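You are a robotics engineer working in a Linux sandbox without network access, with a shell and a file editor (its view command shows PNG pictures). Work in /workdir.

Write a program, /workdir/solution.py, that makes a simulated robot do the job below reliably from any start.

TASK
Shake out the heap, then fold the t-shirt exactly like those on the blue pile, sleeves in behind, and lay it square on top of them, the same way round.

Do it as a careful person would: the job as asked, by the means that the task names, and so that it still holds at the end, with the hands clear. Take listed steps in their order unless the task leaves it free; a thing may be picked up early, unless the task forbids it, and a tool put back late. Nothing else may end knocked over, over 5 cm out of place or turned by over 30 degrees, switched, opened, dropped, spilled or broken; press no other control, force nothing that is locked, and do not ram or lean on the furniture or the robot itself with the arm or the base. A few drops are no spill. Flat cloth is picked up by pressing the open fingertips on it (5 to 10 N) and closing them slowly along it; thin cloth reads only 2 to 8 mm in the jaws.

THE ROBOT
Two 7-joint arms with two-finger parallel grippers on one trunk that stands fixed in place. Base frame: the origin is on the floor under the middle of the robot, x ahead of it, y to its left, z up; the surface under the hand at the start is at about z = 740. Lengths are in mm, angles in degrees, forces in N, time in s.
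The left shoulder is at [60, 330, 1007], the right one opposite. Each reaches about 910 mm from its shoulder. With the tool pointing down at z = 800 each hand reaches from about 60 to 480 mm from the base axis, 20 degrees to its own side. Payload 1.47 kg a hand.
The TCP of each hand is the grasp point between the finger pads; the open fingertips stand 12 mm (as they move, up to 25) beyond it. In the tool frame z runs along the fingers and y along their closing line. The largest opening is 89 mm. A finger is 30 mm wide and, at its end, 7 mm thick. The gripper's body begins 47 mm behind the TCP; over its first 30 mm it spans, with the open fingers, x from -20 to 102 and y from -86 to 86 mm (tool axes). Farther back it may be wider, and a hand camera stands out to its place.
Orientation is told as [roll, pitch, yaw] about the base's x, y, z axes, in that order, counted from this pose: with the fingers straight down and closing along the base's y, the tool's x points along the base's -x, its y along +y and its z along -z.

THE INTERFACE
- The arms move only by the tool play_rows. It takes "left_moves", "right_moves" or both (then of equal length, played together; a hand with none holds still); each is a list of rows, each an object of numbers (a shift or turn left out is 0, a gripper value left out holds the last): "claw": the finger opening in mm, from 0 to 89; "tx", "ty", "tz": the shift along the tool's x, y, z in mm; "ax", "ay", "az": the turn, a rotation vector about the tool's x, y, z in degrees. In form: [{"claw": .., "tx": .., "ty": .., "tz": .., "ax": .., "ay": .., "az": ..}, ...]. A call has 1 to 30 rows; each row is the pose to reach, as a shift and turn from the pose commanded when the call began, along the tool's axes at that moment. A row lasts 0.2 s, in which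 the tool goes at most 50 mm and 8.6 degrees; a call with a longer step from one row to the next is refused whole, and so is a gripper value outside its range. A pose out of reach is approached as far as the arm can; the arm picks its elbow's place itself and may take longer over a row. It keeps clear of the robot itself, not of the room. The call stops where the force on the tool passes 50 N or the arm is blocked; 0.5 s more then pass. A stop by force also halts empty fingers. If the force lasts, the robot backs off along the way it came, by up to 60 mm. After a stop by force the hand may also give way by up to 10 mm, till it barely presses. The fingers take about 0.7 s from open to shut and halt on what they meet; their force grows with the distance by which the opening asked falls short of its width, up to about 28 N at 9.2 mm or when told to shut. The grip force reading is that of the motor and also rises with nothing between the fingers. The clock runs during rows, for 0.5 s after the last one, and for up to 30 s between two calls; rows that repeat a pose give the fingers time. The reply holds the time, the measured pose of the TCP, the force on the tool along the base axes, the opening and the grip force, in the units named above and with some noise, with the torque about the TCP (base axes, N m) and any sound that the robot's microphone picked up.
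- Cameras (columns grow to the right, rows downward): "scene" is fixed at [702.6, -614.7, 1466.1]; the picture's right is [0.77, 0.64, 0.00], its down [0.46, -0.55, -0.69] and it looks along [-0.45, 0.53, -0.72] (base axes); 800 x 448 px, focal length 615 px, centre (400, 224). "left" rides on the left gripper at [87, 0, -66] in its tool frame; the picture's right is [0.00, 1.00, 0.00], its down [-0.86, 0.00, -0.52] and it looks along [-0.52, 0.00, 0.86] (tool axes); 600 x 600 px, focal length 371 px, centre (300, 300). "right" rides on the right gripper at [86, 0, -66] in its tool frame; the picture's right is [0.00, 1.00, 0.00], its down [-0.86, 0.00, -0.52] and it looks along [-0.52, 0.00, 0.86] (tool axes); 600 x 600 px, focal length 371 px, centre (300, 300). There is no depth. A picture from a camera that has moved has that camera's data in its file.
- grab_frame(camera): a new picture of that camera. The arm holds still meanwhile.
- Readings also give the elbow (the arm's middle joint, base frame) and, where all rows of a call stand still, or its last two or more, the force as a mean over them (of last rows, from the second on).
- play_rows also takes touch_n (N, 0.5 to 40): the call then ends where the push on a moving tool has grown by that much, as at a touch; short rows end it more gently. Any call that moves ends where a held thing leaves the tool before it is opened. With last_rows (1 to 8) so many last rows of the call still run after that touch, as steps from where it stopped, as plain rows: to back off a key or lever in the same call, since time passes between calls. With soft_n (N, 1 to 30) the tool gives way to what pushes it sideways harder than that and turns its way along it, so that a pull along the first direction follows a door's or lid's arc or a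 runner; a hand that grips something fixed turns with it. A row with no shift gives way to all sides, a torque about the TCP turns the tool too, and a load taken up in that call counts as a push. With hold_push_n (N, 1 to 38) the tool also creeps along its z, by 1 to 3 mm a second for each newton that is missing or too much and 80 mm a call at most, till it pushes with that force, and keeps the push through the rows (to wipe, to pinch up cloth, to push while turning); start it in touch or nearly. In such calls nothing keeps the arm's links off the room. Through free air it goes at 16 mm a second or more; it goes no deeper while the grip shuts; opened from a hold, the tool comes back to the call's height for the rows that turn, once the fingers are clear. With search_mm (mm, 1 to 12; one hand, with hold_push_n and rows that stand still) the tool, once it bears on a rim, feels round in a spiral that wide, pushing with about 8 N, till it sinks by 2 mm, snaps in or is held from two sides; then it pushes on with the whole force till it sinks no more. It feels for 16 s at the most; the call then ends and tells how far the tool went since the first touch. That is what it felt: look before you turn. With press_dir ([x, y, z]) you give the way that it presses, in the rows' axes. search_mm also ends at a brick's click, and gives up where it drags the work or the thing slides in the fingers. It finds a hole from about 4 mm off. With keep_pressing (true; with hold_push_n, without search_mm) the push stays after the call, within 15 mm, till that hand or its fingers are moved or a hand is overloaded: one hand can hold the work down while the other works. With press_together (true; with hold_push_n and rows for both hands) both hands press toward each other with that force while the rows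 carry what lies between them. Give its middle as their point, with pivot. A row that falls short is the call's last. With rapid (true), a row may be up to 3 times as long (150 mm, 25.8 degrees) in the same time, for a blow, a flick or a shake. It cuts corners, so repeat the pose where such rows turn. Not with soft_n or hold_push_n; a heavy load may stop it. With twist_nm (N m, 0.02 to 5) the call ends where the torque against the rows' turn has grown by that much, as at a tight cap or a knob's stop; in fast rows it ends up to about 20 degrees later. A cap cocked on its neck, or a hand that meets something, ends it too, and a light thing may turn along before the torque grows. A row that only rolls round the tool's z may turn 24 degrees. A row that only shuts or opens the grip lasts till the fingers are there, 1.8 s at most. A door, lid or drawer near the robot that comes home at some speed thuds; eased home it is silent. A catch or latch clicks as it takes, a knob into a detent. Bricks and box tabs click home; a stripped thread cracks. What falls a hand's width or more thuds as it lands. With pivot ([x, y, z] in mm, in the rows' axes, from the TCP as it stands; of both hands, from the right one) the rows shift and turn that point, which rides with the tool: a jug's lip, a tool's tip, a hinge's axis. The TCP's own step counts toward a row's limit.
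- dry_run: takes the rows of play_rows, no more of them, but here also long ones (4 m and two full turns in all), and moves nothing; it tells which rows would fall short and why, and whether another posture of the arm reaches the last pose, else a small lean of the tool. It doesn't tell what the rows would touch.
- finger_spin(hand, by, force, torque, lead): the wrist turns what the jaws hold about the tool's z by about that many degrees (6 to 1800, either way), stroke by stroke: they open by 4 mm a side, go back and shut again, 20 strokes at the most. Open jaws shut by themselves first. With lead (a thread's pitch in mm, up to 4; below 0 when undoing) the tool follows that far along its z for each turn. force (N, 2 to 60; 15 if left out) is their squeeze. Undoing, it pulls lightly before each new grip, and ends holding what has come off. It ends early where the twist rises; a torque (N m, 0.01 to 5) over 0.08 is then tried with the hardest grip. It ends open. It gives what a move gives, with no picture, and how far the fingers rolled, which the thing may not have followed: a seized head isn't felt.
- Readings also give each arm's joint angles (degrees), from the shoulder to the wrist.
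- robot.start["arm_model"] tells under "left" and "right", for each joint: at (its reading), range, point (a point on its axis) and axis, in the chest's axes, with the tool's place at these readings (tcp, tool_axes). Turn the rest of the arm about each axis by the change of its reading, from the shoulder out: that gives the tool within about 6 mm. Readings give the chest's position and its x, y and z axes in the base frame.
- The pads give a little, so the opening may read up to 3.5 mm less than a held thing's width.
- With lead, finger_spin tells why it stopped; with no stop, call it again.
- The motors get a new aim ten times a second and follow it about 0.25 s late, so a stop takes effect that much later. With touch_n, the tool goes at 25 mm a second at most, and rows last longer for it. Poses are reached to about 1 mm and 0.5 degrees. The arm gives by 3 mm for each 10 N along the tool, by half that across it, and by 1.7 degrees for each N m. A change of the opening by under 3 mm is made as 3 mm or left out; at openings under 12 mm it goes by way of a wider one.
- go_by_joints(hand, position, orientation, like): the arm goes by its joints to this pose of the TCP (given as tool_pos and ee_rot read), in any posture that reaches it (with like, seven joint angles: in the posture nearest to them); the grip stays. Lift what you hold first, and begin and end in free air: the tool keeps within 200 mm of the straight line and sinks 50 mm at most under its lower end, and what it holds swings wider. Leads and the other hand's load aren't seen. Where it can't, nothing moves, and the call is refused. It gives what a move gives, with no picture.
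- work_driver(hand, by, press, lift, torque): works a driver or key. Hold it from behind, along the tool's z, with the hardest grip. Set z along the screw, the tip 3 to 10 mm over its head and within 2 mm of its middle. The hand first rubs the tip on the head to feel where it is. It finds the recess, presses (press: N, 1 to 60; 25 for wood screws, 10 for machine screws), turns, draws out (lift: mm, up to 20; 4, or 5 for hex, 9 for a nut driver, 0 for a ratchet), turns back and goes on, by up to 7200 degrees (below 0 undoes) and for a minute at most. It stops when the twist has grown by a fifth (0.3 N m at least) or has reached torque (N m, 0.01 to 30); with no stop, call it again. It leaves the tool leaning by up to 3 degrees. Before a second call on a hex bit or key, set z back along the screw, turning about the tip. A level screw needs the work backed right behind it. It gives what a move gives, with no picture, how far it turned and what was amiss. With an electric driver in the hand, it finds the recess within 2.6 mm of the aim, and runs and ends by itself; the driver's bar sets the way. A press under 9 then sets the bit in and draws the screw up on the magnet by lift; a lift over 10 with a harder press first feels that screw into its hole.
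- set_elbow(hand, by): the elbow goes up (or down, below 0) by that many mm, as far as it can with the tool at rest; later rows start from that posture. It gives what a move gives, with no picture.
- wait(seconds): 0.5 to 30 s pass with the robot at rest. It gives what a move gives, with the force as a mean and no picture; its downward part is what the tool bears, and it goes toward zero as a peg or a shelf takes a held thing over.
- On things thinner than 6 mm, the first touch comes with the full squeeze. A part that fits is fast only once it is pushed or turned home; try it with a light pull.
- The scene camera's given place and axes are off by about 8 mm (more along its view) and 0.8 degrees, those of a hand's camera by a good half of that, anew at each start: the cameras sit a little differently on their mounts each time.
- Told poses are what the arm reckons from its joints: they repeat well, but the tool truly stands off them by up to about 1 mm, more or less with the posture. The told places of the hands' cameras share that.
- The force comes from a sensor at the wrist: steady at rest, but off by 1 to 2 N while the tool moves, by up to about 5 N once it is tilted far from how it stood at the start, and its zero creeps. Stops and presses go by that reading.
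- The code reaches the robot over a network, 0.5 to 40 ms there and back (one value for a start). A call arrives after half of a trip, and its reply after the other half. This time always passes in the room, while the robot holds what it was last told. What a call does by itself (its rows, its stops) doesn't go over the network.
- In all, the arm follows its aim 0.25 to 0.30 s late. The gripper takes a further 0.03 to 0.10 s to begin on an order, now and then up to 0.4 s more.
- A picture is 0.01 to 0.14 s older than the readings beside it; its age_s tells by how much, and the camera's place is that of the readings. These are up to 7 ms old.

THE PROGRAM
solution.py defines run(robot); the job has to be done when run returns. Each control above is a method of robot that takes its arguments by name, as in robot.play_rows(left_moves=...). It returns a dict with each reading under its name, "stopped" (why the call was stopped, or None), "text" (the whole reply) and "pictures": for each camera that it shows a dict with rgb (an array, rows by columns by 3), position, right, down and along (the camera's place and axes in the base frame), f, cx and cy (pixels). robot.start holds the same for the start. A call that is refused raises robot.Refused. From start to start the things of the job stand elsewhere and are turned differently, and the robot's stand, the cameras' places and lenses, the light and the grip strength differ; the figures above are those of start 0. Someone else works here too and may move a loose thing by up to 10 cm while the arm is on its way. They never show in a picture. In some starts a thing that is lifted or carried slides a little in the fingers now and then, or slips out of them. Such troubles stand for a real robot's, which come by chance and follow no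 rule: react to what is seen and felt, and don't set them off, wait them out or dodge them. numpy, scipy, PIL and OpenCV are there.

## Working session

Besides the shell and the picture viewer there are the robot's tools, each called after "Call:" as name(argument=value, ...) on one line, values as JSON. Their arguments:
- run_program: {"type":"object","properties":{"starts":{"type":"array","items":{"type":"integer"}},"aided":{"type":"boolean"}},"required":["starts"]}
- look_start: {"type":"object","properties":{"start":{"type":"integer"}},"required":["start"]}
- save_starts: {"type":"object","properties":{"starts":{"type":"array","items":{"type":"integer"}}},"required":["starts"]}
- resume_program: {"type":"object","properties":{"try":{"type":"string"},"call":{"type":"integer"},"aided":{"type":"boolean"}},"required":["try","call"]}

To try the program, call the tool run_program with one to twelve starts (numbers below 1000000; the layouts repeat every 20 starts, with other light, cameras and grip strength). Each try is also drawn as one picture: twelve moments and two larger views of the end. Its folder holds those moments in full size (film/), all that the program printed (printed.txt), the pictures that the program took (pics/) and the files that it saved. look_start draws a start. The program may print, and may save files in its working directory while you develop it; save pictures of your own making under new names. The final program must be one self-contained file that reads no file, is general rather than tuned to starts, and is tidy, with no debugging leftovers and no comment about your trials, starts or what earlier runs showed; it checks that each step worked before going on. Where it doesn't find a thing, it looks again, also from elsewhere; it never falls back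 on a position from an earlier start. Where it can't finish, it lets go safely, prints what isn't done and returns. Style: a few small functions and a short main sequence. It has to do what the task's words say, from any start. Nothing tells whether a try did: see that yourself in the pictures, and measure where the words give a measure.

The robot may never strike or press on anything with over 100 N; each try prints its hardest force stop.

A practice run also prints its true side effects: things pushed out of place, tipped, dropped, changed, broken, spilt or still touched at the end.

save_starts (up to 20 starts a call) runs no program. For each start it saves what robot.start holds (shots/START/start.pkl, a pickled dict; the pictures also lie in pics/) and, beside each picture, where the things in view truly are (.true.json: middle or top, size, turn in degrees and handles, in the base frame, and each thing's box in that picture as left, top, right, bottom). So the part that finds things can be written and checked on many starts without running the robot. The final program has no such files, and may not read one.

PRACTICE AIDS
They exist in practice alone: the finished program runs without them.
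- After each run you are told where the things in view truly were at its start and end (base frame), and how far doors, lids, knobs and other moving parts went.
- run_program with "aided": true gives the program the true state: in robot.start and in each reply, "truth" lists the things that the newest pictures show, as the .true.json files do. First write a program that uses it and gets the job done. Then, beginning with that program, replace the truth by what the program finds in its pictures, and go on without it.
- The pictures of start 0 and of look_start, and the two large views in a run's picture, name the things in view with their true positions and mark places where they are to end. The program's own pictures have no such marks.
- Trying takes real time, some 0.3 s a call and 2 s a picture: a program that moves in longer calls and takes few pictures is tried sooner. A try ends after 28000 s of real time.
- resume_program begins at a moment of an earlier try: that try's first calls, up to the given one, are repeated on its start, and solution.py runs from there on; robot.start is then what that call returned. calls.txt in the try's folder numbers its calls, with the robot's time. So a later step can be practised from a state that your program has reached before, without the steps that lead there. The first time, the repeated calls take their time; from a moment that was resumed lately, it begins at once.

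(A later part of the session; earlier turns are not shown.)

```bash
cd /workdir; cat dev/src/f_fold.py dev/src/z_dbg.py dev/build.py
```

```text
# ---------------------------------------------------------------- folding and stacking

def fold_behind(arms, scene, guess, side):
    """Pinch up both ends of the fold line on the left (-1) or right (1), and lay them down outward.

    That side and its sleeve hang from the line and so come to lie behind. Returns the shirt's frame.
    """
    mask, _ = scene.shirt(scene.left - guess.origin[1])
    width = scene.size[0]
    frame, misfit = fit_outline(mask, guess, -np.inf if side < 0 else -60)
    U = frame.uv(PLACES[mask])
    log("side", side, frame.origin, frame.collar, misfit, frame.uv(_).mean(0), [(round(extent(U, -1, v, v + 20)), round(extent(U, 1, v, v + 20))) for v in range(40, 420, 60)], "neck", truth_uv(frame))  #dbg
    if misfit > 13 or abs(neck_of(U)) > 25 or abs(extent(U, side, 240, 300) - BODY) > 25:
        raise Mishap("the shirt does not lie straight for folding")
    # The second fold makes up for most of what the first one is off.
    half = width / 2 + (side > 0) * 0.7 * np.clip(width / 2 - 4 - extent(U, -1, 200, 270), -10, 10)
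    hem, shoulder = side * (half - V["hem"]), neck_of(U) + side * (half - V["shoulder"][side > 0])
    log("lines", hem, shoulder, neck_of(U))  #dbg
    ends = {"left": np.array([hem, ends_at(U, hem)[1] - V["inset"]]), "right": np.array([shoulder, ends_at(U, shoulder)[0] + 15])}
    R = {hand: pinch_aim(hand, frame.xy(ends[hand]), frame.collar, tilt) for hand, tilt in zip(HANDS, (0, 20))}
    # The first fold draws the shirt to the left, where the left hand reaches the second one.
    pull = max(min(scene.left - 25, -110) - frame.xy([-width / 2, LENGTH / 2])[1], 30) if side < 0 else -V["loss"]

    def line(out, h):
        return {hand: tips(frame.xy(ends[hand] + [side * out, 0]), h, R[hand]) for hand in HANDS}

    arms.travel("right", *line(0, 220)["right"])
    arms.travel("left", *tips((300, -100), 220, R["left"]))
    arms.pinch({hand: (frame.xy(ends[hand]), R[hand]) for hand in HANDS}, V["open"])
    H = V["H"][side > 0]
    top = pull - V["slope"] * (H - 18)
    arms.move_both([line(0.15 * top, 50)], step=20)
    arms.shift({hand: np.r_[unit(frame.collar), 0] * way for hand, way in zip(HANDS, (-12, 33))}, touch_n=2)
    for hand in HANDS:
        ends[hand][1] = frame.uv(arms.tip(hand)[:2])[1]
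    arms.move_both([line(0.35 * top, 0.6 * H), line(top, H), line(pull, 18)], step=20)
    arms.check_hold(HANDS)
    arms.grip(HANDS, 22)
    arms.move_both([line(pull + 10, 28), line(pull + 15, 90)], step=20)
    return Frame(frame.xy([side * pull, 0]), frame.collar)


def find_strip(scene, width):
    """The shirt with both sides folded: its frame from the collar end, and its places in that frame."""
    mask, marks = scene.shirt(130, 8)
    frame, size = box_of(mask, 0)
    frame = Frame(frame.xy([0, -size[1] / 2]), frame.collar)
    U = frame.uv(PLACES[mask])
    log("box", frame.origin, frame.collar, size, frame.uv(marks).mean(0), [(round(extent(U, -1, v, v + 20)), round(extent(U, 1, v, v + 20))) for v in range(40, 420, 60)], "neck", truth_uv(frame))  #dbg
    log("neck_of", neck_of(U))  #dbg
    if abs(size[0] - width + 3) > 22 or abs(size[1] - LENGTH) > 35 or abs(neck_of(U)) > 16 or len(marks) < 100:
        raise Mishap("the sides did not fold evenly to the width of those on the pile")
    return frame, U


def stack(arms, scene):
    """Lift the shirt across its middle, so that the lower half hangs behind, and lay it on the pile."""
    scene.find_pile_again()
    pile, top, (width, length) = scene.pile, scene.top, scene.size
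    frame, U = find_strip(scene, width)
    fold, stop = length + V["dv"], length / 2 - V["stop_at"]
    # Upright fingers well inside the edges take the folded sides along, and keep them shut while the shirt hangs.
    across = {hand: side * max(extent(U, side, fold - 20, fold + 20) - V["in"], 50) for hand, side in zip(HANDS, (-1, 1))}
    roll = np.clip((pile.origin[1] - 30) / 7, -5, 8)

    def holding(on, v, h, lean, cup=0):
        tools = side_by_side(on.collar, roll, 9 + cup, lean)
        return {hand: tips(on.xy([u + np.sign(u) * (2 + cup / 3), v]), h, tools[hand]) for hand, u in across.items()}

    lean = next((lean for lean in range(22, -10, -4)
                 if all(in_reach(hand, *pose) for hand, pose in holding(pile, stop + 30, top + 28, lean).items())), -10)
    tools = side_by_side(frame.collar, roll, 9, 0)
    arms.pinch({hand: (frame.xy([u, fold]), tools[hand]) for hand, u in across.items()}, 54)
    hang, cup = top + fold - 15, V["cup"]
    arms.move_both([holding(frame, fold - 5, 50, 0), holding(frame, fold - 15, 100, 0, cup),
                    holding(frame, fold - 40, hang + 40, 0, cup), holding(pile, stop - fold, hang + 40, max(lean - 10, 0), cup)], step=22)
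    arms.check_hold(HANDS)
    log("lean", lean, roll, across)  #dbg
    snap(arms)  #dbg
    try:
        arms.move_both([holding(pile, stop - fold, hang + 5, max(lean - 10, 0), cup), holding(pile, stop - 90, top + 89, lean / 2, cup),
                        holding(pile, stop - 30, top + 29, lean), holding(pile, stop, top + 22, lean)], step=20)
        # The far fingers stay against the fold while the hands open, and tip it over.
        away = [holding(pile, stop + dv, top + 22 + dv / 4, lean) for dv in (0, 0, 8, 18, 30, 38)]
        arms.play({hand: [pair[hand] for pair in away] for hand in HANDS}, [20, 25, 35, 45, 50, 50])
        arms.move_both([holding(pile, stop + 25, top + 110, lean / 2), holding(pile, 0, top + 190, 0, 10)], slack=100)
    except Mishap:  # the check that follows tells whether the shirt lies well all the same
        log("LANDING MISHAP")  #dbg
        arms.let_go(HANDS, 50)


def check_stack(arms, scene):
    """Seen from above, nothing may stand out from the pile, and the print has to lie where the pile's did."""
    arms.park("left", tips((300, 520), 340, ori(30, 10)))
    pic = scene.look((scene.pile.origin[0] - 20, min(scene.pile.origin[1], 80)), 420, ori(0, 20))
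    view = plan_view(pic, scene.top + 18)
    whole = max(blobs(cloth_mask(view)), key=lambda patch: np.sum(patch & scene.pile_mask), default=scene.pile_mask)
    U = scene.pile.uv(PLACES[whole])
    beyond = (abs(U) - scene.size / 2).max(0)
    printed = scene.pile.uv(PLACES[print_mask(plan_view(pic, scene.top + 30)) & whole])
    log("CHECK", beyond, U.min(0), U.max(0), len(printed), len(printed) and printed.mean(0), len(scene.printed), scene.printed.mean(0), scene.size)  #dbg
    log("RESULT", result(scene.pile))  #dbg
    if V.pop("redo", 0): raise Askew("forced")  #dbg
    if (beyond > [16, 20]).any() or len(printed) < 0.7 * len(scene.printed) or (abs(printed.mean(0) - scene.printed.mean(0)) > [18, 38]).any():
        raise Askew("the shirt does not lie square on the pile")


def with_retries(step, *args):
    """Do a step, looking anew and trying again while the fingers miss the cloth."""
    for _ in range(2):
        with suppress(Missed):
            return step(*args)
        log("MISSED")  #dbg
    return step(*args)


def fold_and_stack(arms, scene):
    frame = shake_out(arms, scene)
    for side in (-1, 1):
        frame = with_retries(fold_behind, arms, scene, frame, side)
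    with_retries(stack, arms, scene)
    check_stack(arms, scene)


def run(robot):
    arms, scene = Arms(robot), None
    for tries_left in reversed(range(ATTEMPTS)):
        try:
            scene = scene or Scene(arms)
            return fold_and_stack(arms, scene)
        except Mishap as trouble:
            print("Starting over:" if tries_left else "Not done:", trouble)
            log("RESTART", trouble)  #dbg
            with suppress(Mishap):
                if tries_left and isinstance(trouble, Askew):
                    with_retries(string_out, arms, scene, scene.pile.xy([0, 50]), 0, scene.top + 70)
            put_down(arms, scene)


import time, builtins, traceback
_log = open("log.txt", "w", buffering=1)
_S = dict(n=0, t0=time.time(), truth=None)
def _r(v):
    if isinstance(v, (np.ndarray, float, np.floating)): return np.round(v, 2).tolist()
    if isinstance(v, (list, tuple)): return [_r(x) for x in v]
    if isinstance(v, dict): return {k: _r(x) for k, x in v.items()}
    return v
def log(*a):
    builtins.print(*map(_r, a), file=_log)
def note(arms, what, hands):
    l = arms.last
    _S["n"] += 1
    log(f"#{_S['n']} [{time.time()-_S['t0']:.0f}s {l['time_s']:.0f}] {what} {str(l['stopped'] or '')[:110].replace('the force on the tool changed by as much as was asked','touch')}", *[f"| {h[0]} {arms.tip(h).round().astype(int).tolist()} F{l[h+'_wrist_force']} w{l[h+'_gripper_width']} g{l[h+'_grasp_force']:.0f} j{[round(q) for q in l[h+'_joint angles']]}" for h in hands])
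def keep(pic, h):
    got = _S['got']
    _S["n"] += 1
    t = next((t for t in got.get("truth") or [] if "own_corners" in t), None)
    _S["truth"] = got.get("truth")
    log(f"#{_S['n']} look", t and (t["own_corners"], t["neck"], t["lies_open"], t["top_z"]))
    u, v = project(pic, np.dstack([PLACES, np.full(GRID, TABLE + (6 if h > 500 else 45))])).astype("f4") - 0.5
    out = cv2.remap(pic["rgb"], u, v, cv2.INTER_LINEAR)
    cv2.imwrite(f"raw_{_S['n']:03d}.png", out[..., ::-1])
    if t:
        for k, p in enumerate(t["own_corners"] + [t["neck"]]):
            i, j = ((np.array(p[:2]) - ORIGIN) / MM).astype(int)
            cv2.circle(out, (int(j), int(i)), 4, [(255, 0, 0), (255, 0, 0), (255, 255, 0), (255, 255, 0), (255, 255, 255)][k], 1)
    cv2.imwrite(f"plan_{_S['n']:03d}.png", out[..., ::-1])
def result(pile):
    T = _S["truth"] or []
    t = next((t for t in T if "own_corners" in t), None)
    p = max((t for t in T if t["name"].startswith("folded")), key=lambda t: t["centre"][2], default=None)
    if not (t and p): return T
    f = Frame(p["centre"][:2], p["yaw"] + 90)
    return dict(corners=f.uv(np.array(t["corners"])[:, :2]).round(), neck=f.uv(t["neck"][:2]).round(), own=f.uv(np.array(t["own_corners"])[:, :2]).round(), top=t["top_z"], est=[f.uv(pile.origin).round(), round(wrap(pile.collar - f.collar))])
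_run = run
def run(robot):
    grab = robot.grab_frame
    def spy(**k):
        _S['got'] = grab(**k); return _S['got']
    robot.grab_frame = spy
    try:
        _run(robot)
    except Exception:
        log(traceback.format_exc())
        print("EXC")

def truth_uv(frame):
    t = next((t for t in _S["truth"] or [] if "own_corners" in t), None)
    return t and frame.uv(t["neck"][:2]).round()
def snap(arms):
    got = arms.robot.grab_frame(camera="scene"); _S["n"] += 1
    cv2.imwrite(f"snap_{_S['n']:03d}.png", got["pictures"]["scene"]["rgb"][..., ::-1])
    t = next((t for t in got.get("truth") or [] if "own_corners" in t), None)
    if t:
        C = np.array(t["own_corners"]); a, b = arms.tip("left"), arms.tip("right"); f = Frame((a + b)[:2] / 2, heading(b - a) + 90)
        log("SNAP half", distances(a, b) / 2, np.c_[f.uv(C[:, :2]), C[:, 2] - TABLE - a[2]].round())
import sys, glob, re
src = "".join(open(f).read() for f in sorted(glob.glob("/workdir/dev/src/[a-y]_*.py")))
if sys.argv[1:] == ["final"]:
    src = "".join(l for l in src.splitlines(True) if "#dbg" not in l)
    src = re.sub(r"except (\w+) as trouble:\n(?=(?:(?!trouble).*\n){4})", r"except \1:\n", src)
else:
    src += open("/workdir/dev/src/z_dbg.py").read()
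    for f in sys.argv[1:]: src += open(f).read()
compile(src, "solution.py", "exec")
open("/workdir/solution.py", "w").write(src)
print(len(src.splitlines()), "lines")
```

Call:
run_program(starts=[103,113,109,111,102,110,112,114,115,117,119,108], aided=true)

```text
start 103: the program ran to its end; ended at 483 s after 206 calls; force stops 0; side effects: none; picture: runs/065_start103/film.png
truly, at the start (base frame, mm): blue painting t-shirt middle [518.0, -291.0, 772.0], its own corners (two of the hem, then the upper outer ends) [[439.0, -295.0, 741.0], [511.0, -286.0, 741.0], [567.0, -389.0, 741.0], [463.0, -214.0, 741.0]], the middle of its top edge [602.0, -313.0, 745.0], 20% lying open; folded painting t-shirt middle [371.0, -23.0, 771.0], turned -75.0 degrees; folded painting t-shirt middle [381.0, -11.0, 750.0], turned -78.0 degrees; washing basket middle [770.0, 60.0, 782.0], turned 89.0 degrees
truly, at the end (base frame, mm): blue painting t-shirt middle [356.0, -22.0, 798.0], its own corners (two of the hem, then the upper outer ends) [[391.0, 48.0, 787.0], [411.0, -40.0, 792.0], [420.0, -21.0, 783.0], [388.0, -3.0, 793.0]], the middle of its top edge [479.0, -6.0, 783.0], 29% lying open; folded painting t-shirt middle [371.0, -23.0, 771.0], turned -75.0 degrees; folded painting t-shirt middle [381.0, -11.0, 750.0], turned -78.0 degrees

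start 113: the program ran to its end; ended at 1175 s after 489 calls; force stops 0; side effects: none; picture: runs/065_start113/film.png
truly, at the start (base frame, mm): blue painting t-shirt middle [615.0, -213.0, 775.0], its own corners (two of the hem, then the upper outer ends) [[608.0, -256.0, 741.0], [588.0, -207.0, 742.0], [606.0, -97.0, 741.0], [673.0, -252.0, 741.0]], the middle of its top edge [616.0, -183.0, 796.0], 18% lying open; folded painting t-shirt middle [468.0, 146.0, 771.0], turned -84.0 degrees; folded painting t-shirt middle [480.0, 154.0, 750.0], turned -87.0 degrees
truly, at the end (base frame, mm): blue painting t-shirt middle [569.0, -216.0, 775.0], its own corners (two of the hem, then the upper outer ends) [[539.0, -153.0, 742.0], [560.0, -298.0, 742.0], [575.0, -276.0, 741.0], [581.0, -215.0, 741.0]], the middle of its top edge [649.0, -222.0, 742.0], 20% lying open; folded painting t-shirt middle [468.0, 146.0, 771.0], turned -84.0 degrees; folded painting t-shirt middle [480.0, 154.0, 750.0], turned -87.0 degrees
Starting over: a move was refused: row 1 steps farther than a row can; nothing moved
Not done: a move was refused: row 1 steps farther than a row can; nothing moved

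start 109: the program ran to its end; ended at 1212 s after 512 calls; force stops 0; side effects: none; picture: runs/065_start109/film.png
truly, at the start (base frame, mm): blue painting t-shirt middle [518.0, -241.0, 772.0], its own corners (two of the hem, then the upper outer ends) [[439.0, -245.0, 741.0], [511.0, -236.0, 741.0], [568.0, -339.0, 741.0], [463.0, -164.0, 741.0]], the middle of its top edge [602.0, -263.0, 745.0], 20% lying open; folded painting t-shirt middle [392.0, 62.0, 771.0], turned -63.0 degrees; folded painting t-shirt middle [399.0, 67.0, 750.0], turned -66.0 degrees
truly, at the end (base frame, mm): blue painting t-shirt middle [474.0, -220.0, 747.0], its own corners (two of the hem, then the upper outer ends) [[248.0, -155.0, 742.0], [255.0, -332.0, 763.0], [610.0, -352.0, 762.0], [560.0, -209.0, 744.0]], the middle of its top edge [671.0, -194.0, 742.0], 71% lying open; folded painting t-shirt middle [392.0, 62.0, 771.0], turned -63.0 degrees; folded painting t-shirt middle [399.0, 67.0, 750.0], turned -66.0 degrees
Starting over: forced
Not done: the shirt does not lie straight for folding

start 111: the program ran to its end; ended at 1537 s after 634 calls; force stops 0; side effects: none; picture: runs/065_start111/film.png
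truly, at the start (base frame, mm): blue painting t-shirt middle [512.0, -209.0, 772.0], its own corners (two of the hem, then the upper outer ends) [[591.0, -205.0, 741.0], [519.0, -214.0, 741.0], [463.0, -111.0, 741.0], [567.0, -286.0, 741.0]], the middle of its top edge [428.0, -187.0, 745.0], 21% lying open; folded painting t-shirt middle [481.0, 62.0, 771.0], turned -77.0 degrees; folded painting t-shirt middle [492.0, 74.0, 750.0], turned -80.0 degrees; washing basket middle [798.0, 136.0, 782.0], turned 90.0 degrees
truly, at the end (base frame, mm): blue painting t-shirt middle [466.0, -221.0, 746.0], its own corners (two of the hem, then the upper outer ends) [[240.0, -160.0, 742.0], [245.0, -334.0, 754.0], [587.0, -365.0, 751.0], [549.0, -227.0, 742.0]], the middle of its top edge [659.0, -199.0, 742.0], 69% lying open; folded painting t-shirt middle [481.0, 62.0, 771.0], turned -77.0 degrees; folded painting t-shirt middle [492.0, 74.0, 750.0], turned -80.0 degrees
Starting over: the shirt does not lie square on the pile
Not done: the shirt does not lie straight for folding

start 102: the program ran to its end; ended at 563 s after 243 calls; force stops 0; side effects: none; picture: runs/065_start102/film.png
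truly, at the start (base frame, mm): blue painting t-shirt middle [515.0, -263.0, 775.0], its own corners (two of the hem, then the upper outer ends) [[508.0, -307.0, 741.0], [488.0, -257.0, 742.0], [506.0, -147.0, 741.0], [573.0, -302.0, 741.0]], the middle of its top edge [516.0, -233.0, 796.0], 18% lying open; folded painting t-shirt middle [400.0, 73.0, 771.0], turned -82.0 degrees; folded painting t-shirt middle [411.0, 84.0, 750.0], turned -85.0 degrees
truly, at the end (base frame, mm): blue painting t-shirt middle [380.0, 71.0, 799.0], its own corners (two of the hem, then the upper outer ends) [[448.0, 128.0, 785.0], [434.0, 34.0, 791.0], [442.0, 54.0, 782.0], [424.0, 99.0, 798.0]], the middle of its top edge [504.0, 83.0, 783.0], 29% lying open; folded painting t-shirt middle [399.0, 73.0, 771.0], turned -82.0 degrees; folded painting t-shirt middle [411.0, 84.0, 750.0], turned -85.0 degrees

start 110: the program ran to its end; ended at 690 s after 290 calls; force stops 0; side effects: none; picture: runs/065_start110/film.png
truly, at the start (base frame, mm): blue painting t-shirt middle [512.0, -259.0, 772.0], its own corners (two of the hem, then the upper outer ends) [[591.0, -254.0, 741.0], [519.0, -263.0, 741.0], [463.0, -161.0, 741.0], [567.0, -336.0, 741.0]], the middle of its top edge [428.0, -237.0, 745.0], 21% lying open; folded painting t-shirt middle [406.0, 41.0, 771.0], turned -70.0 degrees; folded painting t-shirt middle [414.0, 51.0, 750.0], turned -73.0 degrees; washing basket middle [771.0, 63.0, 782.0], turned 68.0 degrees
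truly, at the end (base frame, mm): blue painting t-shirt middle [389.0, 36.0, 799.0], its own corners (two of the hem, then the upper outer ends) [[433.0, 90.0, 794.0], [455.0, 17.0, 790.0], [453.0, 25.0, 785.0], [436.0, 62.0, 785.0]], the middle of its top edge [510.0, 60.0, 783.0], 28% lying open; folded painting t-shirt middle [406.0, 41.0, 771.0], turned -70.0 degrees; folded painting t-shirt middle [414.0, 51.0, 750.0], turned -73.0 degrees

start 112: the program ran to its end; ended at 1480 s after 610 calls; force stops 0; side effects: none; picture: runs/065_start112/film.png
truly, at the start (base frame, mm): blue painting t-shirt middle [515.0, -263.0, 775.0], its own corners (two of the hem, then the upper outer ends) [[508.0, -307.0, 741.0], [488.0, -257.0, 742.0], [506.0, -147.0, 741.0], [573.0, -302.0, 741.0]], the middle of its top edge [516.0, -233.0, 796.0], 18% lying open; folded painting t-shirt middle [345.0, 48.0, 771.0], turned -89.0 degrees; folded painting t-shirt middle [355.0, 52.0, 750.0], turned -91.0 degrees
truly, at the end (base frame, mm): blue painting t-shirt middle [326.0, 49.0, 797.0], its own corners (two of the hem, then the upper outer ends) [[398.0, 95.0, 790.0], [376.0, 3.0, 784.0], [392.0, -2.0, 783.0], [374.0, 41.0, 783.0]], the middle of its top edge [445.0, 47.0, 783.0], 28% lying open; folded painting t-shirt middle [345.0, 48.0, 771.0], turned -89.0 degrees; folded painting t-shirt middle [355.0, 52.0, 750.0], turned -91.0 degrees
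Starting over: the shirt does not come to lie open

start 114: the program ran to its end; ended at 573 s after 243 calls; force stops 0; side effects: none; picture: runs/065_start114/film.png
truly, at the start (base frame, mm): blue painting t-shirt middle [515.0, -213.0, 775.0], its own corners (two of the hem, then the upper outer ends) [[508.0, -257.0, 741.0], [488.0, -207.0, 742.0], [505.0, -97.0, 741.0], [573.0, -253.0, 741.0]], the middle of its top edge [516.0, -183.0, 796.0], 18% lying open; folded painting t-shirt middle [397.0, 115.0, 771.0], turned -111.0 degrees; folded painting t-shirt middle [406.0, 118.0, 750.0], turned -114.0 degrees; washing basket middle [807.0, 139.0, 782.0], turned 93.0 degrees
truly, at the end (base frame, mm): blue painting t-shirt middle [377.0, 121.0, 798.0], its own corners (two of the hem, then the upper outer ends) [[459.0, 138.0, 793.0], [414.0, 59.0, 787.0], [436.0, 91.0, 784.0], [432.0, 101.0, 784.0]], the middle of its top edge [483.0, 65.0, 783.0], 28% lying open; folded painting t-shirt middle [397.0, 115.0, 771.0], turned -111.0 degrees; folded painting t-shirt middle [406.0, 118.0, 750.0], turned -114.0 degrees

start 115: the program ran to its end; ended at 588 s after 249 calls; force stops 0; side effects: none; picture: runs/065_start115/film.png
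truly, at the start (base frame, mm): blue painting t-shirt middle [515.0, -237.0, 775.0], its own corners (two of the hem, then the upper outer ends) [[522.0, -193.0, 741.0], [542.0, -243.0, 742.0], [525.0, -353.0, 741.0], [457.0, -197.0, 741.0]], the middle of its top edge [514.0, -267.0, 796.0], 18% lying open; folded painting t-shirt middle [398.0, 49.0, 771.0], turned -83.0 degrees; folded painting t-shirt middle [409.0, 58.0, 750.0], turned -86.0 degrees
truly, at the end (base frame, mm): blue painting t-shirt middle [378.0, 45.0, 800.0], its own corners (two of the hem, then the upper outer ends) [[434.0, 102.0, 783.0], [437.0, 14.0, 786.0], [432.0, 35.0, 782.0], [407.0, 48.0, 808.0]], the middle of its top edge [501.0, 63.0, 784.0], 27% lying open; folded painting t-shirt middle [398.0, 49.0, 771.0], turned -83.0 degrees; folded painting t-shirt middle [409.0, 58.0, 750.0], turned -86.0 degrees

start 117: the program ran to its end; ended at 1138 s after 470 calls; force stops 0; side effects: none; picture: runs/065_start117/film.png
truly, at the start (base frame, mm): blue painting t-shirt middle [518.0, -241.0, 772.0], its own corners (two of the hem, then the upper outer ends) [[439.0, -245.0, 741.0], [511.0, -236.0, 741.0], [567.0, -339.0, 741.0], [463.0, -164.0, 741.0]], the middle of its top edge [602.0, -263.0, 745.0], 20% lying open; folded painting t-shirt middle [372.0, 12.0, 771.0], turned -97.0 degrees; folded painting t-shirt middle [382.0, 9.0, 750.0], turned -99.0 degrees; washing basket middle [796.0, 51.0, 782.0], turned 98.0 degrees
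truly, at the end (base frame, mm): blue painting t-shirt middle [349.0, 18.0, 801.0], its own corners (two of the hem, then the upper outer ends) [[414.0, 40.0, 793.0], [388.0, -4.0, 787.0], [409.0, -3.0, 784.0], [404.0, 42.0, 804.0]], the middle of its top edge [474.0, -4.0, 783.0], 28% lying open; folded painting t-shirt middle [372.0, 12.0, 771.0], turned -97.0 degrees; folded painting t-shirt middle [382.0, 9.0, 750.0], turned -99.0 degrees
Starting over: the shirt does not lie square on the pile

start 119: the program ran to its end; ended at 492 s after 208 calls; force stops 0; side effects: none; picture: runs/065_start119/film.png
truly, at the start (base frame, mm): blue painting t-shirt middle [518.0, -241.0, 772.0], its own corners (two of the hem, then the upper outer ends) [[439.0, -245.0, 741.0], [511.0, -236.0, 741.0], [567.0, -339.0, 741.0], [463.0, -164.0, 741.0]], the middle of its top edge [602.0, -263.0, 745.0], 20% lying open; folded painting t-shirt middle [436.0, 58.0, 771.0], turned -105.0 degrees; folded painting t-shirt middle [446.0, 58.0, 750.0], turned -107.0 degrees
truly, at the end (base frame, mm): blue painting t-shirt middle [423.0, 58.0, 797.0], its own corners (two of the hem, then the upper outer ends) [[494.0, 81.0, 787.0], [446.0, 9.0, 796.0], [462.0, 27.0, 783.0], [474.0, 61.0, 786.0]], the middle of its top edge [543.0, 17.0, 783.0], 30% lying open; folded painting t-shirt middle [436.0, 58.0, 771.0], turned -105.0 degrees; folded painting t-shirt middle [446.0, 58.0, 750.0], turned -107.0 degrees

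start 108: the program ran to its end; ended at 603 s after 254 calls; force stops 0; side effects: none; picture: runs/065_start108/film.png
truly, at the start (base frame, mm): blue painting t-shirt middle [512.0, -259.0, 772.0], its own corners (two of the hem, then the upper outer ends) [[591.0, -255.0, 741.0], [519.0, -264.0, 741.0], [463.0, -161.0, 741.0], [567.0, -336.0, 741.0]], the middle of its top edge [428.0, -237.0, 745.0], 21% lying open; folded painting t-shirt middle [347.0, 98.0, 771.0], turned -89.0 degrees; folded painting t-shirt middle [358.0, 102.0, 750.0], turned -91.0 degrees
truly, at the end (base frame, mm): blue painting t-shirt middle [329.0, 99.0, 797.0], its own corners (two of the hem, then the upper outer ends) [[356.0, 197.0, 809.0], [380.0, 40.0, 791.0], [376.0, 78.0, 782.0], [377.0, 112.0, 790.0]], the middle of its top edge [451.0, 99.0, 783.0], 30% lying open; folded painting t-shirt middle [347.0, 98.0, 771.0], turned -89.0 degrees; folded painting t-shirt middle [358.0, 102.0, 750.0], turned -91.0 degrees
```

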